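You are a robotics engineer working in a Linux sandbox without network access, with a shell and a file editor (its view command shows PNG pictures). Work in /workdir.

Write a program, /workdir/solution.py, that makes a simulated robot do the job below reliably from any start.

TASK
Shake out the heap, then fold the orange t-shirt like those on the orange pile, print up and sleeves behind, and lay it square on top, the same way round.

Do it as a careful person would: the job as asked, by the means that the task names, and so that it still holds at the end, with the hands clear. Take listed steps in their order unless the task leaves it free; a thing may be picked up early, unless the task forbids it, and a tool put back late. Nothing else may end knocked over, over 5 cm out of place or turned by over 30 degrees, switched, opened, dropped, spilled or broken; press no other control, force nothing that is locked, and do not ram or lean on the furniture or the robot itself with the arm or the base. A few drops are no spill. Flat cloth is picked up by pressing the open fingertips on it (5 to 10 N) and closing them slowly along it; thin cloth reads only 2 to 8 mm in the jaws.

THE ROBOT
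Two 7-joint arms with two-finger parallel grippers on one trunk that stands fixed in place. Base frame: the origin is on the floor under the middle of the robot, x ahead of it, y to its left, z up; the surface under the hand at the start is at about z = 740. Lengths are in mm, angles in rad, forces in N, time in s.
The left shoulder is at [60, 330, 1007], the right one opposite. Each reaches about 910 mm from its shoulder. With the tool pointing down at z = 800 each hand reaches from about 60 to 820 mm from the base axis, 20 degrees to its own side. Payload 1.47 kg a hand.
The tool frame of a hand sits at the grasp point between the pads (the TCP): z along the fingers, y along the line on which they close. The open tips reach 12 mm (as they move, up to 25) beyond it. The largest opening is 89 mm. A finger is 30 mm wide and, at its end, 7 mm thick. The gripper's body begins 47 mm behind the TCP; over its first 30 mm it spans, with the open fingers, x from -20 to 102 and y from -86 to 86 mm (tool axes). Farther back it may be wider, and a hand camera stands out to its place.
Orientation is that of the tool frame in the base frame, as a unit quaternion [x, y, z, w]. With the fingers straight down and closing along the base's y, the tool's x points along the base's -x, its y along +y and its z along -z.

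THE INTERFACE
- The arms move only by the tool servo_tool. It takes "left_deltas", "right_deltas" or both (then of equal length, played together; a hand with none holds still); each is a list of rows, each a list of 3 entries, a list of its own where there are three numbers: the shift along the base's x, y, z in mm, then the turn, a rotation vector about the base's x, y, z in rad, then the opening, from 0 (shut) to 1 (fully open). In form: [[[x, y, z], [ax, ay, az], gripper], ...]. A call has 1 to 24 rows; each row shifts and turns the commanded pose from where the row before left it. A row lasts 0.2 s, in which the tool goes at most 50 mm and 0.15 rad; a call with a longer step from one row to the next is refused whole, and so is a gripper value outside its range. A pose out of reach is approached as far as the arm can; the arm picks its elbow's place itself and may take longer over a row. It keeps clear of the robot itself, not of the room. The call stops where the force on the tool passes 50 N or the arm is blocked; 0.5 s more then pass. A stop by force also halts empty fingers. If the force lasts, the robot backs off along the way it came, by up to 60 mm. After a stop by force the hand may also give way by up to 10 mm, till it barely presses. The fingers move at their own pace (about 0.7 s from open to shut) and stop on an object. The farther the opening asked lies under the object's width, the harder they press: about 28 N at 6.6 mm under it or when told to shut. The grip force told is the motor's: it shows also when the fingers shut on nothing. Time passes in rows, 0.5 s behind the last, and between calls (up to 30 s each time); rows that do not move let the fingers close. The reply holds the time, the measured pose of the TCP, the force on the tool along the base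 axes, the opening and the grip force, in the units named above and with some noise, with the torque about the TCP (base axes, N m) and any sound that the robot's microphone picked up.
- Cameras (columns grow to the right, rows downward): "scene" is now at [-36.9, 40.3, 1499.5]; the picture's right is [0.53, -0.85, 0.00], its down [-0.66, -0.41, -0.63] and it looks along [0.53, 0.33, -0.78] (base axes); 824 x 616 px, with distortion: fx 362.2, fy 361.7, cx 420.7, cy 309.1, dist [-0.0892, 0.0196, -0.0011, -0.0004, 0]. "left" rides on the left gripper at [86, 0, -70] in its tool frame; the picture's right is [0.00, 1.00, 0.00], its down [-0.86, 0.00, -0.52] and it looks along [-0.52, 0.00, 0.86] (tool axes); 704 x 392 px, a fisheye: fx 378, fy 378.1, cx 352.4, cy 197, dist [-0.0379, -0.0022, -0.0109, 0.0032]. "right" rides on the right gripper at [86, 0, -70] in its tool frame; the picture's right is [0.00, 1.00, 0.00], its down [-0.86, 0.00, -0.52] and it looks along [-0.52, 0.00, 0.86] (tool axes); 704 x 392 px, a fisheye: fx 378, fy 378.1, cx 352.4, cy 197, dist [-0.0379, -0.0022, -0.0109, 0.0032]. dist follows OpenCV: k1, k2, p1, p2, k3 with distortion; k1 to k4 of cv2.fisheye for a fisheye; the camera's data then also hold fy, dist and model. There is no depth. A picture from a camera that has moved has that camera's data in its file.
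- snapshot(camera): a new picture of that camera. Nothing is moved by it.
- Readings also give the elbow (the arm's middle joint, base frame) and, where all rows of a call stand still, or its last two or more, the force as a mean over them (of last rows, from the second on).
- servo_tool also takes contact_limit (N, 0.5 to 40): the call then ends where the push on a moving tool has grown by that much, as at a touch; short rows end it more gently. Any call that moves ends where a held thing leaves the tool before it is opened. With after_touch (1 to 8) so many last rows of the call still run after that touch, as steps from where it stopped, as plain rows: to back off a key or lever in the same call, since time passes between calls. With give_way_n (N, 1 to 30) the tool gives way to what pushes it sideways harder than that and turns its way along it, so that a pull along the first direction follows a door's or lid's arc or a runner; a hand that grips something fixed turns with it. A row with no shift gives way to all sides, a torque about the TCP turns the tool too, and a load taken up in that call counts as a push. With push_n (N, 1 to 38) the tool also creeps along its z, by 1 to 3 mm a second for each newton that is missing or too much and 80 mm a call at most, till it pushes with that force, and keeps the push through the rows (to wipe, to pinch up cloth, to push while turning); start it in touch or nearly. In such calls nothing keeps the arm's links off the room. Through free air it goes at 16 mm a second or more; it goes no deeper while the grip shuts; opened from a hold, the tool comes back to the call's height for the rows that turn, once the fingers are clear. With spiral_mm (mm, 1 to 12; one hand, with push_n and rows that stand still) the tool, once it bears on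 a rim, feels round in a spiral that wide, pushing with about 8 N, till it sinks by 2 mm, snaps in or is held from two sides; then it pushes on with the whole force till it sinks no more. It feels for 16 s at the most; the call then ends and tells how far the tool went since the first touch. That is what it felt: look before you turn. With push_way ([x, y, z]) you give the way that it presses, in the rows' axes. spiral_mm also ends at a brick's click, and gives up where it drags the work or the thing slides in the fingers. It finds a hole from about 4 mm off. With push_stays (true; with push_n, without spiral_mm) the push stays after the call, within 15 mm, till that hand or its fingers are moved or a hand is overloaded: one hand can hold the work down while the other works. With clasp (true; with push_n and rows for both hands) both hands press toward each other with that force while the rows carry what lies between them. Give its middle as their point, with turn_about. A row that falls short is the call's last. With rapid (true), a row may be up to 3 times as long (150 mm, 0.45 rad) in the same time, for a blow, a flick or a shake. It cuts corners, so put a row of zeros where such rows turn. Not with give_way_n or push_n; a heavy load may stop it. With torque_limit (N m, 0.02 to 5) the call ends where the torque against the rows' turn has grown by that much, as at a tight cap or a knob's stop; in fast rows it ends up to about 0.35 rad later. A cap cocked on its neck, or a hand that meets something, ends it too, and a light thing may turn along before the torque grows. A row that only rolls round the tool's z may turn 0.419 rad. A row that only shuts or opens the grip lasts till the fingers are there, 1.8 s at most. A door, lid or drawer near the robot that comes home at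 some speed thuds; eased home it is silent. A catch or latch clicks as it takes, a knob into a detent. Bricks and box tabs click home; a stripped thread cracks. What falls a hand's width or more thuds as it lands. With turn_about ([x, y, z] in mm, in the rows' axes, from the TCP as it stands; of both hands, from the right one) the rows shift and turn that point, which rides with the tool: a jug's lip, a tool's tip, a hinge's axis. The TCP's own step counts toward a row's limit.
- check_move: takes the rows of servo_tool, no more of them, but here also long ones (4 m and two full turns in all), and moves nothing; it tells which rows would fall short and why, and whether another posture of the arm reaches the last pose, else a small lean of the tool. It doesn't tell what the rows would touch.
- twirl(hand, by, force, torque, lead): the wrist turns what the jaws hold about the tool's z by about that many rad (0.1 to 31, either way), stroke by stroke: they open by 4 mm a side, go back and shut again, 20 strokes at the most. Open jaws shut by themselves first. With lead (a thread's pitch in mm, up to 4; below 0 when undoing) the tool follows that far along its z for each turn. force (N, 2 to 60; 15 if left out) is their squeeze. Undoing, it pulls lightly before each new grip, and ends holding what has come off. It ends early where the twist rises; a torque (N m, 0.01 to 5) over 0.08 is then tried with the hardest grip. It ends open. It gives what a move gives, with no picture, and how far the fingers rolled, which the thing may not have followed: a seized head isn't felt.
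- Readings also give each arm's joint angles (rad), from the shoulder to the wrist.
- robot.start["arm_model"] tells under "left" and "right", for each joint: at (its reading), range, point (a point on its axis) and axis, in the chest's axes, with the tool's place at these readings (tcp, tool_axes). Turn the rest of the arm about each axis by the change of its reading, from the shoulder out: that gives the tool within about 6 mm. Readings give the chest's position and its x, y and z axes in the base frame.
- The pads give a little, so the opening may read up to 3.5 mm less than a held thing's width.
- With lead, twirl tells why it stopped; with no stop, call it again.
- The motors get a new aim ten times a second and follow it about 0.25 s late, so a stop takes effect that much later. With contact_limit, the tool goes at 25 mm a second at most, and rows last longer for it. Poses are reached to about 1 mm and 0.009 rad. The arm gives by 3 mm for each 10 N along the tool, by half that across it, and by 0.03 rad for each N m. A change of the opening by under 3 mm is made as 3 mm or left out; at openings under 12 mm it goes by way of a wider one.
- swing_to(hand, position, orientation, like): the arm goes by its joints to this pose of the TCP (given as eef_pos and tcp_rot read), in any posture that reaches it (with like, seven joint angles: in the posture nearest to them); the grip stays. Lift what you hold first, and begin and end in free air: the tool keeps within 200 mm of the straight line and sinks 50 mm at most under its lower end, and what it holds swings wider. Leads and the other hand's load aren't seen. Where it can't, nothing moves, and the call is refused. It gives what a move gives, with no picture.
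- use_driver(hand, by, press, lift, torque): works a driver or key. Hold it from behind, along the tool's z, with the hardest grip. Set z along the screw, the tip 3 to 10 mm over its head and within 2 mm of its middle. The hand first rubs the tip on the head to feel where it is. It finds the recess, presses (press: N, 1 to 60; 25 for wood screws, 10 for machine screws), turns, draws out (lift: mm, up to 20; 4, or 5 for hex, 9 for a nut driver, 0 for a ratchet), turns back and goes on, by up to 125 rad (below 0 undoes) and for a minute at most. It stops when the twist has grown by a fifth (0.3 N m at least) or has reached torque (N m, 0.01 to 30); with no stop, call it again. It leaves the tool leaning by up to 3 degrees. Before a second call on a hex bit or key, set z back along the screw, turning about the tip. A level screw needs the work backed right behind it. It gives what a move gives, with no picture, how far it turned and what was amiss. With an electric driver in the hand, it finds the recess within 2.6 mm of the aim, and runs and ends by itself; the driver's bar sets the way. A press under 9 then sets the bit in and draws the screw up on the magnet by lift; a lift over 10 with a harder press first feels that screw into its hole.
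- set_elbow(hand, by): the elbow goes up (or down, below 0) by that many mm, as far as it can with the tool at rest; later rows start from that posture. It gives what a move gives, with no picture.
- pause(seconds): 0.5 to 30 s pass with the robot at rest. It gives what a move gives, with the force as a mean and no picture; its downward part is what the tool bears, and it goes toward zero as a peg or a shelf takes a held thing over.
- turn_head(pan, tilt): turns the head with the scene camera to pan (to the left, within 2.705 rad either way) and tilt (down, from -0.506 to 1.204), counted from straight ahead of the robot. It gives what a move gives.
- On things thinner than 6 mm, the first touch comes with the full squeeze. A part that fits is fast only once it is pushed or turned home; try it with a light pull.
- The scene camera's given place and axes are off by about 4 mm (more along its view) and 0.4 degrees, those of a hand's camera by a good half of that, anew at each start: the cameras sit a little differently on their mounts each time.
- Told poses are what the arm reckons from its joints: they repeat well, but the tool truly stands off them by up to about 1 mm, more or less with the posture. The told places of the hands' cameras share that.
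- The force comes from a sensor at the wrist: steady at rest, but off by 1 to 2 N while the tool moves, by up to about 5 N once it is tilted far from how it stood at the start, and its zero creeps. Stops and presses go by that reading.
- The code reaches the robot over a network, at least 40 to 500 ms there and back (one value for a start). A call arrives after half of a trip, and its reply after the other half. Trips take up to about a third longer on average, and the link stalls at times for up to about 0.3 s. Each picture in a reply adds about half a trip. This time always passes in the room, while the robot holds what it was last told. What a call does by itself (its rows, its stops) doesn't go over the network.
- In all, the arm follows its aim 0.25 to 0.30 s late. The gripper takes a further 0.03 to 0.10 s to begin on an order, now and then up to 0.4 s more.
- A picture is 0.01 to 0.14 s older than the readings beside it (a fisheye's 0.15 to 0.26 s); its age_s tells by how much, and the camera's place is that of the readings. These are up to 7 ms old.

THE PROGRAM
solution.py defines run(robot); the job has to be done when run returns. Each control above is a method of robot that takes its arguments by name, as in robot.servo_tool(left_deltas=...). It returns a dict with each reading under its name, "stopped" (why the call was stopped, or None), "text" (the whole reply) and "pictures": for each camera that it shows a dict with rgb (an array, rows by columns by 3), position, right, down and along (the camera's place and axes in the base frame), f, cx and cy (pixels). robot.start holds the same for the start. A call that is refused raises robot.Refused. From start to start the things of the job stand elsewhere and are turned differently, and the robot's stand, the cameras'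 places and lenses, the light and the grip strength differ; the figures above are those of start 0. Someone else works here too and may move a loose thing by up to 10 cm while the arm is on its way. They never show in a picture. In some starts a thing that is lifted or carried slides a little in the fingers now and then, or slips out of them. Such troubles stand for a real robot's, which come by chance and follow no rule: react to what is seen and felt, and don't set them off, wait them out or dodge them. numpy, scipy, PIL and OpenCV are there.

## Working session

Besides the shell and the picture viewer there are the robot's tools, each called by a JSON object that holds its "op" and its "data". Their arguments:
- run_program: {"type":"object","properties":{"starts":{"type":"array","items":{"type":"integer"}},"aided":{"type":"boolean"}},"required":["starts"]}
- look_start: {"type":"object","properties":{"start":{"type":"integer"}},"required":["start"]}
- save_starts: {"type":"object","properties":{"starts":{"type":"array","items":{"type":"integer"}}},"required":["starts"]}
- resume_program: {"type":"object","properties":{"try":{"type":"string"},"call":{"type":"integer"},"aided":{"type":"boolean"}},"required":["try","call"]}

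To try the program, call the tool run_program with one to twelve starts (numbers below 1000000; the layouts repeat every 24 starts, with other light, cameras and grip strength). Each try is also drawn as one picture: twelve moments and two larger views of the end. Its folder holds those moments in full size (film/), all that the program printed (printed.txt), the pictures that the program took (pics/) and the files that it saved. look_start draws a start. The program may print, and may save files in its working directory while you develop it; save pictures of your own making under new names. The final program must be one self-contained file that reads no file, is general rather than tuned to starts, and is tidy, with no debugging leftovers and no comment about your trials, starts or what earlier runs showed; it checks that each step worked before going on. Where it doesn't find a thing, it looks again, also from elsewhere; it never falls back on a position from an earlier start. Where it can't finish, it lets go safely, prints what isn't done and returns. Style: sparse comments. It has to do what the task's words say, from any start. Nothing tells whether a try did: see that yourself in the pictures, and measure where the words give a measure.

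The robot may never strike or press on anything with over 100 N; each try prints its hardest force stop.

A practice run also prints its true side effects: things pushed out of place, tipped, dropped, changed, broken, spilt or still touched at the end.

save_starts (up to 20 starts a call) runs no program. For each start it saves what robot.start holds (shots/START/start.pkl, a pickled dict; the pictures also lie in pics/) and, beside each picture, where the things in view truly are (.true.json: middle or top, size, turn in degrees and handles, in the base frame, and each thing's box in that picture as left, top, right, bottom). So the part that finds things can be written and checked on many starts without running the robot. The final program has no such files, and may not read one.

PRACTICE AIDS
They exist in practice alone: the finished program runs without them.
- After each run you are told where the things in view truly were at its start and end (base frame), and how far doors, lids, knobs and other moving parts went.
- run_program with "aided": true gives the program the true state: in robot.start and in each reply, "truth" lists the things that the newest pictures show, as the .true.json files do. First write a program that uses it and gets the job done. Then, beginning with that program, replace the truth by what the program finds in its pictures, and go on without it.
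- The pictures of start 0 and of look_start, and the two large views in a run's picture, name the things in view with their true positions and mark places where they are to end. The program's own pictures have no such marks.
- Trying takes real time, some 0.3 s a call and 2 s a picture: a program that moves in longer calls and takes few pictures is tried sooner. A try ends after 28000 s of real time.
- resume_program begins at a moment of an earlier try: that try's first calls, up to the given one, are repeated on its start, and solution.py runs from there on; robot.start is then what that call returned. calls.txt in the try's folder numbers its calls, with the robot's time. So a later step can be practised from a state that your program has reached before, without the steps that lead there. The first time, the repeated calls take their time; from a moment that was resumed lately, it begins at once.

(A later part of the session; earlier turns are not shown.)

```bash
cd /workdir/dev; sed -n 480,520p job.py; cat devhooks.py; cat vary.py main1.py; cat vision.py
```

```text
            if print_faces_robot:
                self.lay_by_shoulders(collar, edges)
                return 'shoulders'
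            self.hang(self.sleeve_beyond(collar, edges['right'][0]))
            return 'hung'
        if last == 'hung':
            self.spread_diagonal()
            return 'diagonal'
        self.hang(self.farthest(self.line[self.farthest(self.held_at)] if last == 'diagonal' else self.held_at))
        return 'shaken' if last == 'fetched' else 'hung'

    def advance(self, stage, again):
        if stage == 'unseen':
            self.survey()
            return 'heap'
        if stage == 'heap':
            if again:
                self.see_shirt()
            self.shake_heap()
            return 'shaken'
        if stage == 'flat':
            self.fold_sides()
            self.see_pile()
            self.drape()
            return 'piled'
        if stage == 'astray':
            self.take_back()
            return 'fetched'
        return self.open_out(stage, again)
import os, time, pickle
np.set_printoptions(suppress=True, precision=2, linewidth=200)
T0 = time.time(); STATE = {'t': 0}
START = int(os.getcwd().split('start')[-1].split('_')[0])
def fmt(a):
    if isinstance(a, (float, np.floating)): return f'{a:.3g}' if abs(a) < 100 else f'{a:.0f}'
    if isinstance(a, (list, tuple)): return '[' + ' '.join(fmt(x) for x in a) + ']'
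    return str(a)
def note(*a):
    with open('log.txt', 'a') as f: f.write(f"{STATE['t']:.0f}/{time.time()-T0:.0f} " + ' '.join(fmt(x) for x in a) + '\n')
def truth(tag=''):
    t = STATE.get('truth')
    if t: note('truth', tag, np.array(t['own_corners']).astype(int).tolist(), t['neck'], t['lies_open'], t['top_z'])
_read = Arms.read
def read(self, r):
    STATE['t'] = r['time']
    with open('calls.log', 'a') as f:
        f.write(f"{r['time']} {time.time()-T0:.0f} " + ' '.join(f"| {h[0]} {np.round(r[h+'_eef_pos']).astype(int)} q {np.round(r[h+'_joint angles'],1).tolist()} F {r[h+'_wrist_force']} w {r[h+'_gripper_width']} g {r[h+'_gripper_force']}" for h in HANDS) + f" {r['stopped'] or ''}\n")
    _read(self, r)
Arms.read = read
_top_view = top_view
def top_view(pictures, *a, **k):
    v = _top_view(pictures, *a, **k)
    STATE['n'] = STATE.get('n', 0) + 1
    cv2.imwrite(f"view{STATE['n']:02d}.png", np.clip(v, 0, 255).astype(np.uint8)[..., ::-1])
    note('view', STATE['n'])
    return v
LOOKS = True
def photo(robot, cam='scene'):
    r = robot.snapshot(camera=cam); truth('photo')
def restore(job, run):
    '''survey state from the first two hand pictures of an earlier try'''
    import glob, json
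    from PIL import Image
    def load(p):
        c = {k: (np.array(v) if isinstance(v, list) else v) for k, v in json.load(open(p[:-3] + 'json')).items()}
        c['rgb'] = np.array(Image.open(p).convert('RGB')); return c
    pics = [load(p) for p in sorted(glob.glob(f'/workdir/runs/{run}_start{START}/pics/*_left.png'))[1:3]]
    job.look = lambda *a: pics
    job.survey(); del job.look
def watch(robot):
    snap = robot.snapshot
    def snapshot(**k):
        r = snap(**k)
        for t in r.get('truth') or []:
            if t['name'] == 'orange t-shirt': STATE['truth'] = t
        return r
    robot.snapshot = snapshot


def side_photo(job):
    p=np.array([*at(job.pile+[0,200],150),np.pi/2,0,-0.95,1.0]); hi=changed(p,(0,0,150))
    job.arms.go({'left':[hi,p]},step=90,rapid=True)
    job.robot.snapshot(camera='left'); job.arms.go({'left':[hi]},step=90,rapid=True)
    t=STATE.get('truth')
    if t: note('corners',((np.array(t['corners'])[:,:2]-job.pile)@np.array([left_of(job.pile_way),job.pile_way]).T).round().astype(int).tolist())
ORDER=[97,98,100,101,102,103,104,105,107,109,110,115]
def VARY(k, t):
    d=dict(redo=0,steps=9,press=1,tipv=102,widen=10,alt=1,umax=78,before=12,sopen=0.32,endgap=18,drop=6,tips=100,hstack=18,hbite=.45)
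    d.update([dict(hin=34,htilt=0,hslide=0,hsweep=40,hup=-5),dict(hin=14,htilt=.07,hslide=6,hsweep=30,hup=3),dict(hin=30,htilt=.02,hslide=0,hsweep=35,hup=0)][k%3])
    d.update([dict(edge=12,dv=47,dopen=.56,tilt=0),dict(edge=32,dv=46,dopen=.62,tilt=.04),dict(edge=12,dv=49,dopen=.62,tilt=0),dict(edge=25,dv=42,dopen=.62,tilt=.07)][k%4])
    d['hem']=(81,87)[k//6]
    return d


def press_test(job):
    a=job.arms; way=job.pile_way
    for along in (-70, 0, 70):
        poses={}
        for hand, side in SIDES.items():
            spot=job.pile+along*way+side*62*left_of(way)
            poses[hand]=hover(hand, spot, PILE+60, job.facing_out(hand, spot, way), 0.6, lean=-0.3*side*left_of(way))
        if along==-70: a.go({h: changed(p,(0,0,150)) for h,p in poses.items()}, step=90, rapid=True)
        a.go(poses)
        a.go({h: changed(p,(0,0,-60)) for h,p in poses.items()}, contact_limit=6)
        note('pressed', [a.pose[h][2]-poses[h][2]+60 for h in HANDS])
        a.go(poses)
    a.go({h: changed(p,(0,0,150)) for h,p in poses.items()}, step=90, rapid=True)


def run(robot):
    watch(robot)
    P.update(VARY(ORDER.index(START), 0)); note('P',P)
    job=Job(robot)
    robot.turn_head(pan=0.1,tilt=1.05)
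    stage, again, tries = 'unseen', 0, 0
    for spare in range(P.get('steps',14), 0, -1):
        try:
            if stage == 'piled':
                faults = job.faults(); truth('end'); note('shares', list(faults.values())); side_photo(job)
                tries += 1
                if tries > P['redo']:
                    if P.get('press'):
                        press_test(job); job.faults(); truth('pressed'); side_photo(job)
                    break
                P.update(VARY(ORDER.index(START), tries)); note('P',P)
                reached = 'astray'
            else:
                reached = job.advance(stage, again)
        except (Trouble, robot.Refused) as trouble:
            note('TROUBLE', trouble)
            job.let_go()
            if stage == 'unseen' or (stage == 'heap' and again < 2): reached = stage
            else: reached = 'astray' if isinstance(trouble, Missing) else 'lost'
        again = again + 1 if reached == stage else 0
        stage = reached
MM = 1.5
ORIGIN = np.array([60.0, -330.0])
GRID = np.stack(np.meshgrid(np.arange(660), np.arange(860)), -1) * MM + ORIGIN


def disc(mm):
    n = 2 * int(round(mm / MM)) + 1
    return cv2.getStructuringElement(cv2.MORPH_ELLIPSE, (n, n))


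def morph(mask, op, mm):
    return cv2.morphologyEx(mask.astype(np.uint8), op, disc(mm)) > 0


def sample(image, points):
    px = (np.asarray(points, float) - ORIGIN) / MM
    return ndimage.map_coordinates(image, [px[..., 1], px[..., 0]], order=1, mode='nearest')


def project(picture, points):
    """Pixels of base-frame points in a hand camera's fisheye picture."""
    d = points - picture['position']
    x, y, z = (d @ np.asarray(picture[k]) for k in ('right', 'down', 'along'))
    r = np.hypot(x, y) + 1e-9
    t = np.arctan2(r, z)
    scale = np.minimum(t, 1.3) * np.polyval([*picture['dist'][::-1], 1], np.minimum(t, 1.3) ** 2) / r
    return picture['f'] * x * scale + picture['cx'], picture['fy'] * y * scale + picture['cy']


def top_view(pictures, height=5.0):
    """The pictures blended into one view from above of the plane at that height."""
    points = np.dstack([GRID, np.full(GRID.shape[:2], TABLE + height)])
    total, weights = 0.0, 0.0
    for picture in pictures:
        u, v = (c.astype(np.float32) for c in project(picture, points))
        rows, cols = picture['rgb'].shape[:2]
        usable = np.zeros((rows, cols), np.uint8)
        usable[4:int(0.58 * rows), 35:-35] = 1
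        usable[4:-4, int(0.36 * cols):int(0.64 * cols)] = 1
        weight = cv2.remap(cv2.distanceTransform(usable, cv2.DIST_L2, 3), u, v, cv2.INTER_LINEAR)
        weight = weight[..., None] ** 4
        total = total + weight * cv2.remap(picture['rgb'], u, v, cv2.INTER_CUBIC)
        weights = weights + weight
    return (total / (weights + 1e-6)).astype(np.float32)


def redness(view):
    soft = cv2.GaussianBlur(view, (0, 0), 1.0)
    return (soft[..., 0] - soft[..., 1]) / (soft[..., 0] + soft[..., 1] + 8)


def cloth_mask(view):
    """Orange cloth with its print, and the print's dark ink alone."""
    red = redness(view)
    light = cv2.GaussianBlur(view[..., 0], (0, 0), 1.0)
    lit = light > 0.4 * np.percentile(light[light > 0], 80)
    wood = np.median(red[lit])
    orange = np.median(red[lit & (red > wood + 0.7 * (np.percentile(red[lit], 99) - wood))])
    cloth = morph(red > wood + 0.55 * (orange - wood), cv2.MORPH_OPEN, 3)
    dark = (light > 0) & (light < 0.55 * np.median(light[cloth & lit])) & ~cloth
    blue = cv2.GaussianBlur(view[..., 2], (0, 0), 1.5)
    ink = morph(dark & (blue > 0.45 * light), cv2.MORPH_OPEN, 3) & morph(cloth, cv2.MORPH_CLOSE, 45)
    whole = ndimage.binary_fill_holes(morph(cloth | ink, cv2.MORPH_CLOSE, 2))
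    return whole, ink | morph(dark & whole, cv2.MORPH_OPEN, 3)


def blobs(mask, least=12000):
    labels, n = ndimage.label(mask)
    sizes = np.bincount(labels.ravel())[1:] * MM ** 2
    return [labels == k + 1 for k in np.argsort(-sizes) if sizes[k] > least]


def outline(mask, step=2.0):
    """The mask's edge, anticlockwise from above, at even steps."""
    contours, _ = cv2.findContours(mask.astype(np.uint8), cv2.RETR_EXTERNAL, cv2.CHAIN_APPROX_NONE)
    line = max(contours, key=len)[:, 0] * MM + ORIGIN
    if cv2.contourArea(line.astype(np.float32), True) < 0:
        line = line[::-1]
    line = ndimage.gaussian_filter1d(line, 1.0, axis=0, mode='wrap')
    line = np.vstack([line, line[:1]])
    run = np.append(0, np.cumsum(np.linalg.norm(np.diff(line, axis=0), axis=1)))
    even = np.arange(0, run[-1], step)
    return np.stack([np.interp(even, run, line[:, k]) for k in (0, 1)], 1)


def bends(line, reach):
    """How far the outline turns outward at each point, in rad."""
    before, after = line - np.roll(line, reach, 0), np.roll(line, -reach, 0) - line
    return wrap(np.arctan2(after[:, 1], after[:, 0]) - np.arctan2(before[:, 1], before[:, 0]))


def corners(line, reach=6, least=0.5):
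    bend = bends(line, reach)
    return np.flatnonzero((bend == ndimage.maximum_filter1d(bend, 2 * reach + 1, mode='wrap')) & (bend > least))


def seams(view):
    """Depth of thin dark lines, as a share of the brightness round them."""
    light = np.log(cv2.GaussianBlur(view[..., 0] + view[..., 1], (0, 0), 1.0) + 5)
    return cv2.morphologyEx(light, cv2.MORPH_BLACKHAT, disc(6))


def find_collars(line):
    """Notches in the outline that are shaped like the neck opening, best first."""
    found, n, tips = [], len(line), corners(line)
    for i in tips:
        for j in tips:
            span = (j - i) % n
            width = np.linalg.norm(line[j] - line[i])
            if not (70 < width < 122 and 2 * span < 1.35 * width + 10):
                continue
            across = unit(line[j] - line[i])
            frame = np.array([across, left_of(across)])
            middle = (line[i] + line[j]) / 2
            u, v = frame @ (line[np.arange(i, i + span + 1) % n] - middle).T
            arc = 1 - np.abs(2 * u / width) ** 2.6
            dip = (arc @ v) / (arc @ arc)
            error = np.sqrt(np.mean((v - dip * arc) ** 2))
            if not (6 < dip < 28 and error < 3.2):
                continue
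            sides = []
            for start, way in ((i, -1), (j, 1)):
                edge = line[(start + way * np.arange(8, 48)) % n]
                first = frame @ unit(edge[16] - edge[0])
                slope = np.arctan2(first[1], way * first[0])
                off = np.abs((edge - edge[0]) @ left_of(first @ frame))
                bad = np.flatnonzero(off > 4 + 0.25 * np.maximum(0, 2 * np.arange(40) - 32))
                straight = 16 + 2 * (bad[0] if len(bad) else 40)
                sides.append((edge[-1], slope, straight if 0.05 < slope < 0.95 else 0))
            found.append(dict(middle=middle, frame=frame, width=width, dip=dip, error=error, sides=sides))
    return sorted(found, key=lambda c: c['error'] - 0.03 * sum(s[2] for s in c['sides']))


def neckline_depth(view, collar):
    """Strength of the front's deep neck seam below the collar; the back has none there."""
    lines = seams(view)
    t = np.linspace(0.5, np.pi - 0.5, 30)
    return max(np.percentile(sample(lines, collar['middle'] + np.stack(
        [shift + half * np.cos(t), deep * np.sin(t)], 1) @ collar['frame']), 35)
        for half in np.arange(48, 70, 3) for deep in np.arange(52, 82, 2) for shift in (-4, 0, 4))


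def run_around(flags, index):
    """First and last index of the run of true flags round the index."""
    labels, _ = ndimage.label(flags)
    where = np.flatnonzero(labels == labels[index])
    return where[0], where[-1]


def bench(view, cloth, shirt):
    """Where the bare bench top shows round the shirt, and the things that stand on it."""
    soft = cv2.GaussianBlur(view, (0, 0), 2.0)
    red, light = redness(soft), soft[..., 1]
    yellow = (soft[..., 1] - soft[..., 2]) / (soft[..., 1] + soft[..., 2] + 8)
    ring = morph(shirt, cv2.MORPH_DILATE, 90) & ~morph(cloth, cv2.MORPH_DILATE, 15) & (light > 0)
    wood_red, wood_yellow, wood_light = (np.median(a[ring]) for a in (red, yellow, light))
    tinted = red > wood_red + 0.22 * (np.median(red[shirt]) - wood_red)
    bare = (yellow > 0.62 * wood_yellow) & (light > 0.5 * wood_light) & ~tinted
    things = np.zeros_like(bare)
    beside = morph(shirt, cv2.MORPH_DILATE, 16)
    for thing in blobs(morph(tinted & ~morph(shirt, cv2.MORPH_DILATE, 12), cv2.MORPH_OPEN, 6), 3000):
        if not (thing & beside).any() or (thing & cloth).any():
            things |= ndimage.binary_fill_holes(thing)
    return bare, things


def bench_top(bare, shirt):
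    """The rectangle of bench round the shirt; patches of glare and shade count as part of it."""
    top = ndimage.binary_fill_holes(morph(bare | shirt, cv2.MORPH_CLOSE, 12))
    row, col = (int(c) for c in ndimage.center_of_mass(shirt))
    near, far = run_around(top[max(0, row - 200):row + 200].mean(0) > 0.55, col)
    right, left = run_around(top[:, near:far + 1].mean(1) > 0.35, row)
    top[:] = False
    top[right:left + 1, near:far + 1] = True
    return top


def signed_distance(mask):
    inside, outside = (cv2.distanceTransform(m.astype(np.uint8), cv2.DIST_L2, 5) for m in (mask, ~mask))
    return (inside - outside) * MM


def find_disc(view, blob):
    """Middle of the print's disc on a blob of cloth, and how round it shows (1 when it lies flat)."""
    red = redness(view)
    orange = np.median(red[blob])
    palest = np.percentile(red[morph(blob, cv2.MORPH_ERODE, 9)], 8)
    pale = ndimage.binary_fill_holes(blob & (red < (orange + palest) / 2))
    found = blobs(morph(pale, cv2.MORPH_OPEN, 17), 2000)
    if not found or palest > 0.8 * orange:
        return None, 0.0
    spread = np.linalg.eigvalsh(np.cov(GRID[found[0]].T))
    return GRID[found[0]].mean(0), np.sqrt(spread[0] / spread[1])


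def pile_like(view, blob):
    """Whether a blob is a neat rectangle with the print on it."""
    _, size, _ = cv2.minAreaRect(outline(blob).astype(np.float32))
    return (150 < min(size) < 270 and max(size) < 310 and blob.sum() * MM ** 2 > 0.82 * size[0] * size[1]
            and find_disc(view, blob)[0] is not None)


def wrinkles(view, plain):
    """Contrast of finger-wide light and shade on the plain cloth."""
    light, weight = np.log(view[..., 0] + 5), plain.astype(np.float32)
    fine, wide = (cv2.GaussianBlur(light * weight, (0, 0), mm / MM) / (cv2.GaussianBlur(weight, (0, 0), mm / MM) + 1e-6)
                  for mm in (3, 9))
    return np.percentile(np.abs(fine - wide)[plain], 97)
```

```bash
cd /workdir/dev; cat fake.py vp.py vd.py vside.py steps.py rep.py hang.py; ls /workdir/runs | tail -30; cat /workdir/runs/016_start66/printed.txt | cut -c1-260 | tail -40
```

```text
# kinematic dry run: replays the pictures of an earlier try, to catch coding errors
import sys,os,glob,json,pickle,numpy as np
from PIL import Image
from scipy.spatial.transform import Rotation as R
src=f'/workdir/runs/{sys.argv[1]}'; st=sys.argv[2] if len(sys.argv)>2 else src.split('start')[-1]
os.makedirs(f'/tmp/fake_start{st}',exist_ok=True); os.chdir(f'/tmp/fake_start{st}')
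for f in glob.glob('*'): os.remove(f)
def load(p):
    c={k:(np.array(v) if isinstance(v,list) else v) for k,v in json.load(open(p[:-3]+'json')).items()}
    c['rgb']=np.array(Image.open(p).convert('RGB')); return c
class Robot:
    class Refused(Exception): pass
    def __init__(s):
        s.start=pickle.load(open('/workdir/shots/0/start.pkl','rb')); s.s=dict(s.start); s.s['stopped']=None; s.s['text']=''
        s.pics=sorted(glob.glob(src+'/pics/*_left.png')+glob.glob(src+'/pics/*_right.png'))[2:]; s.n=0
    def servo_tool(s,**k):
        for h in('left','right'):
            rows=k.get(h+'_deltas',[]); assert len(rows)<=24
            for d,r,g in rows:
                f=3 if k.get('rapid') else 1
                assert np.linalg.norm(d)<=50*f and np.linalg.norm(r)<=0.15*f,(d,r)
                s.s[h+'_eef_pos']=(np.array(s.s[h+'_eef_pos'])+d).tolist()
                s.s[h+'_tcp_rot']=(R.from_rotvec(r)*R.from_quat(s.s[h+'_tcp_rot'])).as_quat().tolist()
                s.s[h+'_gripper_width']=max(88.9*g,3.0)
                q=list(s.s[h+'_joint angles']); q[6]+=r[2]*(1 if h=='left' else -1); s.s[h+'_joint angles']=q
            s.s['time']+=0.2*len(rows)
        return dict(s.s)
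    def snapshot(s,camera):
        if camera=='scene': return dict(s.s)
        s.n+=1
        return dict(s.s,pictures={camera:load(s.pics[min(s.n-1,len(s.pics)-2+(s.n-1)%2)])},truth=[dict(name='orange t-shirt',own_corners=[[0]*3]*4,neck=[0]*3,lies_open=0,top_z=0,corners=[[0]*3]*4)])
    def turn_head(s,**k): return dict(s.s)
    def swing_to(s,**k): return dict(s.s)
    def set_elbow(s,**k): return dict(s.s)
    def pause(s,**k): return dict(s.s)
g={}; exec(compile(open('/workdir/solution.py').read(),'/workdir/solution.py','exec'),g); g['run'](Robot())
if os.path.exists('log.txt'): print(open('log.txt').read())
import sys
from vv import *
def finals(run,starts=None):
    out=[]
    for d in sorted(glob.glob(f'/workdir/runs/{run}_start*'),key=lambda d:int(d.split('start')[-1])):
        st=d.split('start')[-1]
        if starts and st not in starts: continue
        for l in open(d+'/log.txt'):
            w=l.replace('[',' ').replace(']',' ').split()
            if len(w)<2: continue
            if w[1]=='pile': c=np.array([float(w[2]),float(w[3])]); a=np.radians(float(w[6]))
            if w[1]=='view': n=int(w[2])
            if w[1]=='faults': out.append((st,n,f'{d}/view{n:02d}.png',c,a))
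    return out
def final(run,starts,cols=4,s=0.7):
    ims=[];lab=[]
    for st,n,f,c,a in finals(run,starts):
        im=own(f,c,a,U=(-125,125),V=(-140,145),s=s,marks=(),gain=1.0)
        cv2.rectangle(im,(int((125-94.5)/s),int((145-114.5)/s)),(int((125+94.5)/s),int((145+114.5)/s)),(0,255,255),1)
        ims.append(im); lab.append(f'{st}:{n}')
    sheet(ims,cols,'/tmp/v.png',lab)
if __name__=='__main__': final(sys.argv[1],None if sys.argv[2]=='all' else sys.argv[2].split(','),int(sys.argv[3]),float(sys.argv[4]))
import sys
from vv import *
from vp import finals
def drape(items,scale,out='/tmp/v.png',N=4):
    ims=[];lab=[]
    for it in items:
        run,s,k=it.split(':'); k=int(k)
        d=f'/workdir/runs/{run}_start{s}'
        _,n,f,c,a=finals(run,[s])[k]
        fs=sorted(glob.glob(d+'/pics/*_scene.png'))[1:][N*k:N*k+N]
        for g in fs:
            p=load(g); q=at(c,170)-p['position']; z=q@p['along']
            u,v=p['f']*(q@p['right'])/z+p['cx'],p['f']*(q@p['down'])/z+p['cy']
            im=cv2.getRectSubPix(p['rgb'],(170,200),(float(u),float(v)+10)).astype(np.float32)
            im=np.clip(im*200/np.percentile(im[...,0],90),0,255).astype(np.uint8)
            ims.append(cv2.resize(im,(293,345),interpolation=cv2.INTER_CUBIC)); lab.append(it)
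        im=own(f,c,a,U=(-146,147),V=(-172,173),s=1.0,marks=())
        ims.append(im); lab.append(s)
    sheet(ims,N+1,out,lab,scale)
if __name__=='__main__': drape(sys.argv[1].split(','),float(sys.argv[2]))
import sys
from vv import *
run=sys.argv[1]; ims=[];lab=[]
for d in sorted(glob.glob(f'/workdir/runs/{run}_start*'),key=lambda d:int(d.split('start')[-1])):
    s=d.split('start')[-1]
    if sys.argv[2]!='all' and s not in sys.argv[2].split(','): continue
    L=[l.replace('[',' ').replace(']',' ').split() for l in open(d+'/log.txt')]
    piles=[w for w in L if w[1:2]==['pile']]
    if not piles: continue
    c=np.array([float(piles[-1][2]),float(piles[-1][3])])
    for f in sorted(glob.glob(d+'/pics/*[0-9]_left.json')):
        if json.load(open(f))['position'][2]>1050: continue
        p=load(f[:-4]+'png')
        X,Z=np.meshgrid(np.arange(-150,150,0.72),np.arange(115,-25,-0.72))
        u,v=project(p,np.stack([c[0]+X,c[1]+0*X,TABLE+Z],-1))
        im=cv2.remap(p['rgb'],u.astype(np.float32),v.astype(np.float32),cv2.INTER_CUBIC)
        ims.append(np.clip(im*(150/np.percentile(im[...,0],70)),0,255).astype(np.uint8)); lab.append(s)
sheet(ims,4,'/tmp/v.png',lab)
import sys,re,glob
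run=sys.argv[1]
for d in sorted(glob.glob(f'/workdir/runs/{run}_start*'),key=lambda d:int(d.split('start')[-1])):
    out=[]
    for l in (l for l in open(d+'/log.txt') if re.match(r'\d+/\d+ ',l)):
        w=l.split()
        if w[1]=='truth' and w[2]!='photo': out.append(w[2][:4])
        elif w[1]=='TROUBLE': out.append('!'+' '.join(w[2:9]))
        elif w[1]=='early': out.append('e'+w[2][0])
        elif w[1] in('fold','drape'): out.append(w[1][0].upper())
    print(d.split('start')[-1],' '.join(out))
import sys,glob,re
run=sys.argv[1]; keys=sys.argv[2].split(',') if len(sys.argv)>2 else []
for d in sorted(glob.glob(f'/workdir/runs/{run}_start*'),key=lambda d:int(d.split('start')[-1])):
    L=[l.strip().split(' ',1)[1] for l in open(d+'/log.txt') if re.match(r'\d+/\d+ ',l)]
    out=d.split('start')[-1]; P={}
    for i,l in enumerate(L):
        if l.startswith('P '): P=eval(l[2:])
        if l.startswith('strip'): out+='\n  '+str([P.get(k) for k in keys])+' '+l+' neck'+L[i-1].split('[')[-1]
        if l.startswith('drape'): out+='\n     '+L[i-1][6:]+' w'+l.split()[1]
        if l.startswith('faults'): out+='\n       '+L[i-1]+' '+l[7:]+' z'+L[i+1].split()[-1]
    print(out)
import sys
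from vv import *
for run in sys.argv[2:]:
  for d in sorted(glob.glob(f'/workdir/runs/{run}_start*'),key=lambda d:int(d.split('start')[-1])):
    k=0
    for l in open(d+'/log.txt'):
        w=l.replace('[',' ').replace(']',' ').split()+['','']
        if w[1]=='P': P=eval(l.split(' ',2)[2])
        if w[1]=='view': n=w[2]
        if w[1]=='pile': c=np.array([float(w[2]),float(w[3])]); a=np.radians(float(w[6])); fr=np.array([left_of(polar(a)),polar(a)])
        if w[1]=='pinch': pin=(w[2],w[5])
        if w[1]=='drape': k=0; out=f"{run}:{d.split('start')[-1]} {[P.get(x) for x in sys.argv[1].split(',')]} {pin}"
        if w[1]=='faults': f=' '.join(w[2:])
        if w[1]=='truth' and w[2] in('photo','end'):
            p=np.array(w[3:18],float).reshape(5,3); q=np.c_[(p[:,:2]-c)@fr.T,p[:,2]-782].round().astype(int); k+=1
            s=lambda r:' '.join('%4d'%x for x in r)
            if k==1: out+=f"\n    hem {s(q[0])} |{s(q[1])} slv {s(q[2]-q[4])} |{s(q[3]-q[4])}"
            if k==3: out+=f"  >> hem {s(q[0])} |{s(q[1])}"
            if w[2]=='end': print(out+f"\n    end v{n} slv {s(q[2])} |{s(q[3])}  {f} z{w[19]}")
016_start59
016_start60
016_start61
016_start63
016_start66
016_start67
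017_start72
017_start73
017_start74
017_start76
017_start77
017_start78
017_start79
017_start80
017_start81
017_start83
017_start86
017_start91
018_start100
018_start101
018_start102
018_start103
018_start104
018_start105
018_start107
018_start109
018_start110
018_start115
018_start97
018_start98
```

```bash
cd /workdir/dev; cut -c1-240 /workdir/runs/016_start66/log.txt | head -90; python3 vp.py 016 all 7 1.0
```

```text
0/0 P {'hold': 130, 'crease': 84, 'hem': 88, 'hemv': 355, 'tipv': 104, 'bite': 0.34, 'origin': 122, 'drag': 10, 'high': 275, 'low': 200, 'back': -5, 'end': 4, 'endgap': 14, 'dv': 47, 'dopen': 0.56, 'widen': 16, 'sweep': 45, 'drop': 6, 'sope
6/15 view 1
6/16 survey 242 774 79.5 782
27/330 view 2
27/331 truth shaken [[460 518 751] [435 589 745] [379 504 741] [398 419 743]] [334 484 754] 0.27 799
27/331 collar 75 17.9 1.92 [[0.00269 0] [0.343 96]]
35/408 pinch [[2.9 28.3 3.2]]
50/636 view 3
50/636 truth hung [[358 380 786] [457 225 742] [350 255 741] [452 686 759]] [374 478 742] 0.45 790
58/682 pinch [[2.9 27.6 3] [5.5 3.6 2.55]]
61/715 diagonal 387
71/776 view 4
71/776 truth diagonal [[488 232 753] [550 74 749] [276 222 748] [629 534 757]] [394 453 742] 0.78 768
71/776 collar 103 11.9 0.714 [[0.401 96] [0.411 96]]
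71/776 face 0.00864 0
81/814 pinch [[6.1 2.9 3.3] [3.2 27.8 2.7]]
81/815 plan [197 [271.5 341. ] [1. 0.] 31.5 61.2 59.2]
86/869 shoulders 317 74.6
96/934 view 5
96/935 truth shoulders [[695 486 746] [693 189 745] [360 100 749] [379 574 753]] [275 347 742] 0.97 762
96/935 collar 105 11.6 0.538 [[0.458 96] [0.425 96]]
96/935 flat [156 153 155 157 156 155] [239 250] 426 -0.0289 -0.0292
96/935 face 0.00926 0
104/973 pinch [[2.9 6.6 3.4]]
104/973 fold 1 [156 355] 54.3 0.00565
112/1036 view 6
112/1036 edges 1 [264.18 347.86] [110 155 193 214 192 100 90 83 81 82] [137 215 248 220 156 156 155 154 153 153] 768 [ 4.63 16.69]
120/1075 pinch [[3.2 4.6 3.3]]
120/1075 fold 1 [215.02 171.29] 117 0.00166
130/1134 view 7
130/1135 edges 1 [264.18 347.86] [97 93 87 81 82 80 77 80 81 82] [141 216 247 220 156 156 156 155 154 153] 770 [-1.51 11.87]
140/1166 pinch [[3.2 4.4 3]]
140/1166 fold -1 [-155 355] 53.8 0.00565
148/1211 view 8
148/1211 edges 1 [264.18 347.86] [95 92 88 82 84 82 80 81 82 83] [116 154 190 216 178 97 89 86 82 82] 769 [-4.45 13.95]
156/1243 pinch [[3.2 4.6 3]]
156/1243 fold -1 [-216.54  170.71] 120 0.00965
166/1305 view 9
166/1305 edges 1 [264.18 347.86] [94 92 89 84 85 83 81 81 82 82] [97 95 92 89 87 83 82 83 81 79] 769 [-5.45 13.98]
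166/1305 strip 79.9 [2.37 1.1]
170/1313 view 10
170/1313 pile [401.7  -58.83] [218 180] 2.8
180/1367 pinch [[6.4 12.3 4.1] [6.1 16.7 4]]
180/1367 drape 140 2.36 51.5
188/1494 truth photo [[489 -48 817] [509 -87 811] [494 -22 1132] [474 -90 1160]] [434 -60 1176] 0.1 1202
191/1578 truth photo [[468 -38 795] [470 -92 810] [330 -31 1013] [310 -99 1041]] [270 -68 1055] 0.25 1081
193/1637 truth photo [[467 -39 797] [468 -92 812] [315 -31 938] [295 -99 967]] [254 -69 980] 0.26 1006
196/1711 truth photo [[467 -42 791] [472 -86 792] [426 -28 788] [455 -91 791]] [430 -61 805] 0.24 822
203/1776 view 11
203/1776 faults [-88.4 102 -112 121] 7.5 20.5 0.927 0.0243
203/1776 truth end [[467 -44 792] [474 -84 789] [426 -28 790] [457 -88 798]] [511 -56 783] 0.29 814
203/1776 shares [0.666 0.527 0.469 0.524]
208/1784 corners [[89 -104] [-87 -110] [-94 102] [103 107]]
208/1784 P {'hold': 130, 'crease': 84, 'hem': 80, 'hemv': 355, 'tipv': 94, 'bite': 0.34, 'origin': 122, 'drag': 10, 'high': 275, 'low': 200, 'back': -5, 'end': 4, 'endgap': 14, 'dv': 40, 'dopen': 0.56, 'widen': 6, 'sweep': 45, 'drop': 6, 's
225/1950 pinch [[7.5 5.7 51.7]]
242/2082 view 12
242/2082 truth fetched [[369 379 742] [368 334 784] [470 568 741] [485 675 757]] [451 671 741] 0.37 801
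242/2082 collar 82.3 17.9 1.99 [[0.704 64] [0.205 22]]
250/2125 pinch [[4.1 10.7 3.7]]
265/2231 view 13
265/2231 truth shaken [[395 437 778] [448 675 760] [499 375 756] [303 239 763]] [473 316 753] 0.38 815
273/2281 pinch [[2.9 27.9 5.1]]
287/2391 view 14
287/2391 truth hung [[412 364 757] [407 214 748] [350 236 750] [458 686 757]] [483 449 744] 0.47 771
287/2391 collar 97.7 13 0.684 [[-0.341 0] [0.368 96]]
297/2434 pinch [[4.1 28.1 5.3] [3.2 27.9 3.9]]
300/2466 diagonal 406
310/2527 view 15
310/2527 truth diagonal [[322 435 742] [346 146 752] [594 92 741] [646 553 756]] [565 340 742] 0.72 772
320/2577 pinch [[4.1 26.6 5.2]]
335/2722 view 16
335/2723 truth hung [[348 280 742] [292 460 742] [420 694 757] [474 252 746]] [439 451 763] 0.44 800
344/2764 pinch [[3.2 22.3 4.7] [3.2 27.8 2.49]]
348/2804 diagonal 362
359/2865 view 17
359/2865 truth diagonal [[288 216 743] [345 494 742] [604 501 752] [557 82 781]] [572 259 746] 0.78 782
368/2911 pinch [[1.7 28.4 3.9]]
384/3020 view 18
384/3020 truth hung [[360 426 749] [330 229 750] [456 334 741] [406 628 741]] [543 547 742] 0.42 781
384/3020 collar 85.2 7.81 0.623 [[0.726 96] [0.539 96]]
394/3067 pinch [[2.3 27.8 6.1] [2.3 28.2 3]]
398/3101 diagonal 393
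407/3157 view 19
407/3157 truth diagonal [[365 261 742] [607 75 751] [447 241 741] [541 575 746]] [562 474 742] 0.58 776
417/3202 pinch [[2.3 28.3 3.3]]
434/3321 view 20
434/3321 truth hung [[402 508 742] [486 702 746] [394 458 751] [370 229 745]] [405 408 741] 0.44 776
434/3321 collar 75.9 17.6 2 [[0.402 96] [0.25 96]]
444/3367 pinch [[3.5 28.3 3.2] [3.5 28 2.7]]
448/3403 diagonal 440
```

View /tmp/v.png

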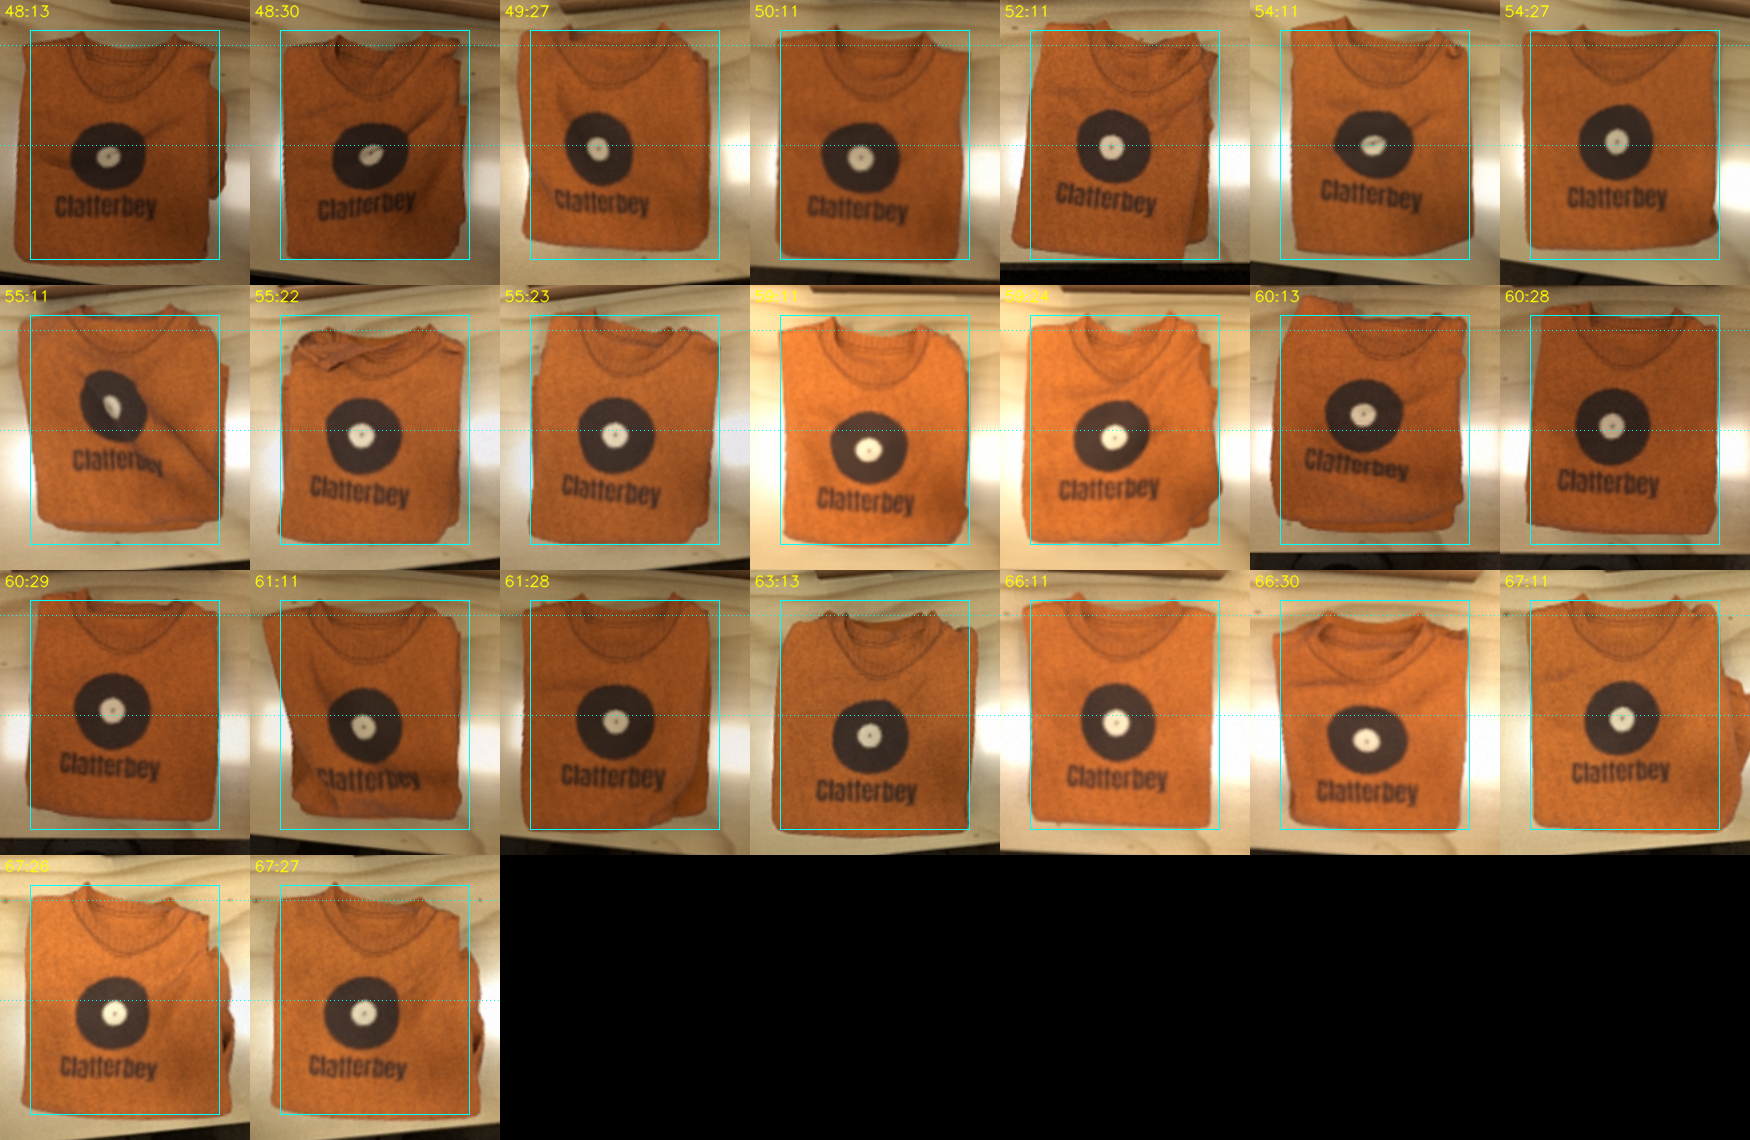

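```bash
cd /workdir/dev; grep -h " short " /workdir/runs/01[4-7]_start*/log.txt | cut -c1-420 | head; echo; for d in /workdir/runs/01[4-8]_start*; do s=${d##*start}; echo "$((s%24)) $(grep ' pile ' $d/log.txt | head -1 | cut -d' ' -f2-)"; done | sort -n | awk 'NF>1 && !s[$1]++'; python3 rep.py 016 hem,dv,tipv,widen | cut -c1-200
```

```text
334/2518 short 228 time: 333.5

0 pile [351.    34.53] [219 178] 8.06
1 pile [354.24  16.89] [179 218] -4.28
2 pile [384.23  45.69] [217 179] 1.01
3 pile [511.69 -79.67] [217 178] 0.943
4 pile [323.83   3.75] [219 178] 0
5 pile [505.68 -41.61] [218 178] 3.02
6 pile [440.12  64.59] [218 178] 8.11
7 pile [400.41  38.27] [180 218] -6.27
8 pile [386.43 -76.88] [179 219] -4.78
9 pile [332.39 -19.51] [218 178] 0.762
10 pile [445.38 -49.92] [216 177] 11.9
11 pile [352.64  52.27] [217 181] 1.03
12 pile [430.44 -86.69] [177 217] -1.34
13 pile [392.85 -72.51] [219 181] 6.33
14 pile [409.14  45.45] [219 178] 6.27
15 pile [448.26  25.88] [180 219] -5.89
16 pile [394.22 -11.85] [218 177] 7.01
17 pile [ 507.08 -108.56] [178 217] -1.13
18 pile [401.7  -58.83] [218 180] 2.8
19 pile [391.44 115.42] [181 219] -6.24
21 pile [484.05 -33.65] [178 218] -3.18
22 pile [380.17  72.65] [218 180] 3.58
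23 pile [407.84  10.37] [178 220] -1.55
48
  [88, 47, 94, 16] strip 72.8 [2.61 2.98] neck-1.94  6.25]
     [[6.5 13.8 4] [4.7 25.2 3.9]] w153
       view 13 [-100 110 -120 112] 14 16.6 0.898 0.0741 z813
  [80, 40, 104, 6] strip 73.2 [-3.12 4.19] neck-2.9  10.54]
     [[5 15.7 4.2] [6.8 14.6 4.2]] w140
       view 30 [-91 91.6 -114 112] 3.15 16.6 0.829 0.0798 z821
49
  [88, 40, 104, 6] strip 79.6 [5.72 19.7] neck6.87 6.69]
  [88, 40, 104, 6] strip 71.9 [3.17 4.24] neck0.56 6.05]
     [[4.3 12.1 3.9] [6.9 8.8 3.2]] w153
       view 27 [-83.7 107 -105 120] 25.9 23.4 0.861 0.0368 z822
50
  [80, 47, 104, 16] strip 68.2 [3.89 1.2] neck-5.01  6.04]
     [[5.9 9.2 4.1] [3.8 28.8 4.8]] w137
       view 11 [-93.3 98.9 -116 116] 11.1 14.9 0.891 0.034 z817
52
  [88, 40, 94, 16] strip 64.4 [2.43 -8.32] neck-9.15  4.28]
     [[6.8 14.7 4] [4.3 27.8 3.9]] w150
       view 11 [-89.8 112 -117 124] 10.4 25.8 0.949 0.0507 z820
54
  [88, 40, 104, 6] strip 81.7 [2.51 6.92] neck-8.48  3.91]
     [[6 14.1 4.4] [6.4 14 4.35]] w141
       view 11 [-96.8 83.4 -110 127] -0.854 28.5 0.847 0.0483 z822
  [80, 47, 94, 16] strip 72.4 [6.73 -6.2] neck-2.06  9.14]
     [[6.9 11.8 4.1] [5.3 24.6 3.65]] w149
       view 27 [-90.9 101 -104 117] 5 30.1 0.955 0.0252 z819
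55
  [80, 40, 94, 16] strip 71.2 [2.67 8.92] neck-8.33  7.66]
     [[3.2 24.4 3.6] [5.2 25.2 4.62]] w142
       view 11 [-102 106 -102 124] 10.3 51.3 0.781 0.082 z838
  [88, 47, 104, 6] strip 79.8 [8.78 0.508] neck-5.33  7.78]
     [[6.8 11.2 3.6] [6.4 11.1 4.9]] w143
       view 22 [-88 95.9 -113 103] 12.3 21.7 0.97 0.0255 z832
       view 23 [-93 95.5 -113 120] 9.92 22.1 0.986 0.0239 z815
59
  [88, 47, 94, 6] strip 68 [2.47 -3.24] neck-7.71 13.34]
     [[6.8 13.6 3.8] [7.2 12 3.7]] w142
       view 11 [-92.4 95.6 -116 111] 4.81 10.4 0.939 0.0348 z822
  [80, 40, 104, 16] strip 71.5 [8.11 -4.48] neck-1.69 10.75]
     [[6.8 13.3 4] [6.8 13.7 3.82]] w142
       view 24 [-94.2 101 -113 116] 12.7 21.9 0.854 0.038 z823
60
  [80, 47, 94, 6] strip 72.1 [-0.0161 0.00581] neck-5.16  7.56]
     [[6.3 12.7 3.5] [4.5 28.1 3.3]] w152
       view 13 [-89.1 103 -101 134] 8.35 42.6 0.941 0.0444 z835
  [88, 40, 104, 16] strip 72.5 [-2.92 4.16] neck-7.03 10.01]
     [[6.6 15.2 3.9] [5.9 13 3.7]] w132
       view 28 [-90.8 98.2 -103 127] 8.91 31.8 0.966 0.0325 z816
       view 29 [-92.2 98.2 -105 125] 8.52 32.3 0.99 0.0254 z810
61
  [80, 47, 104, 6] strip 60.9 [9.53 -4.74] neck-2.41 10.58]
     [[3.7 4.3 3.5] [6 12.9 3.8]] w150
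       view 11 [-84.8 111 -103 113] 7.68 18.2 0.909 0.0625 z835
  [88, 40, 94, 16] strip 69.7 [6.74 -0.548] neck-6.15 10.08]
     [[6 11.9 3.7] [6.4 12.6 3.9]] w140
       view 28 [-84.3 103 -116 120] 8.46 22.1 0.967 0.042 z824
63
  [80, 40, 104, 16] strip 75.5 [1.25 6.32] neck-4.87 11.48]
     [[6.5 9.4 3.5] [6.1 10.5 4.4]] w154
       view 13 [-102 103 -121 103] 2.69 5.96 0.959 0.0279 z816
  [88, 47, 94, 6] strip 44.8 [30.6 2.38] neck6.08 5.05]
66
  [88, 47, 104, 16] strip 79.9 [2.37 1.1] neck-5.45 13.98]
     [[6.4 12.3 4.1] [6.1 16.7 4]] w140
       view 11 [-88.4 102 -112 121] 7.5 20.5 0.927 0.0243 z814
  [80, 40, 94, 6] strip 67.9 [1.94 4.02] neck-1.97 13.3 ]
     [[4.1 27.8 4.3] [3.5 27.9 4]] w152
       view 30 [-92.3 102 -117 103] 6.7 4 0.83 0.0519 z824
67
  [80, 40, 94, 6] strip 68.2 [3.09 -1.44] neck-5.94  5.57]
     [[4.9 27 3.7] [4.3 27 3.7]] w147
       view 11 [-130 97.9 -117 120] 0.262 24.3 0.917 0.0366 z811
  [88, 47, 104, 16] strip 82.8 [9.97 3.33] neck-6.46 11.9 ]
     [[6.5 6.8 3.9] [5.7 14.2 3.6]] w148
       view 26 [-107 102 -118 115] 9.96 13.9 0.951 0.0345 z814
       view 27 [-107 103 -119 115] 11.1 13.9 0.948 0.0353 z812
```

```bash
cd /workdir/dev; python3 steps.py 016; python3 steps.py 017; python3 steps.py 018; python3 steps.py 015
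```

```text
48 shak hung diag hung diag shou F F F F D end fetc shak hung diag hung diag shou shou hung diag shou F F F F D end
49 shak hung diag shou F F F F !the sides are not folded straight lost hung diag hung diag shou shou hung diag hung diag shou F F F F D end fetc shak hung diag
50 shak hung diag shou F F F F D end fetc shak hung !stopped in row 3 (left hand): the lost hung diag hung diag hung diag hung diag !a hand cannot get down to the lost hung diag shou shou
52 shak hung diag shou F F F F D end fetc shak hung diag hung diag hung diag hung !the cloth is out of reach lost hung diag hung diag hung diag hung
54 shak hung diag shou F F F F D end fetc shak hung diag shou hung diag hung diag shou F F F F D end
55 shak hung diag shou F F F F D end fetc shak hung diag shou F F F F D end pres
59 shak hung diag shou F F F F D end fetc shak hung diag hung diag shou F F F F D end
60 shak hung diag hung diag shou F F F F D end fetc shak hung diag hung diag hung diag shou F F F F D end pres
61 shak hung diag shou F F F F D end fetc shak hung diag shou shou hung diag hung diag shou F F F F D end
63 shak hung diag hung diag shou F F F F D end fetc shak hung diag hung diag hung diag shou F F F F !the sides are not folded straight lost hung diag hung diag
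66 shak hung diag shou F F F F D end fetc shak hung diag hung diag hung diag hung diag hung diag shou F F F F D end
67 shak hung diag shou F F F F D end fetc shak hung diag hung diag hung diag shou F F F F D end pres
72 shak hung diag hung diag shou F F F F D end pres
73 shak hung diag shou F F F F D end pres
74 shak hung diag shou F F F F !the pinch is empty lost hung !the trailing end is out of reach lost hung diag
76 shak hung diag shou F F F F D end pres
77 
78 shak hung diag shou F F F F D end pres
79 shak hung diag shou F F F F D end pres
80 shak hung diag shou F F F F D end pres
81 shak hung diag shou F F F F D end pres
83 shak hung diag shou F F F F D end pres
86 shak hung diag shou F F F F D end pres
91 shak hung diag shou F F F F D end pres
97 shak hung diag shou F F F F D end pres
98 shak hung diag shou F F F F D end pres
100 shak hung diag shou F F F F D end pres
101 shak hung diag shou F F F F D end pres
102 shak hung diag shou F F F F D end pres
103 shak hung diag shou F F F F D end pres
104 shak hung diag shou F F F F D end pres
105 shak hung diag shou F F F F D end pres
107 shak hung diag shou F F F F D end pres
109 shak hung diag hung diag hung diag
110 shak hung diag shou F F F F D end pres
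115 shak hung diag shou F F F F D end pres
24 shak hung diag hung diag shou F F F F D end
25 shak hung diag shou F F F F D end
26 shak hung diag shou F F F F D end
27 shak hung diag shou F F F F D end
28 shak hung diag shou F F F F D end
30 shak hung diag shou F F F F D end
35 shak hung diag shou F F F F D end
36 shak hung diag hung diag hung diag hung diag shou F F F F D end
39 shak hung diag hung diag shou shou shou hung diag shou F F F F D
43 shak hung diag shou F F F F D end
45 shak hung diag shou F F F F D end
46 shak hung diag hung diag shou F F F F D end
```

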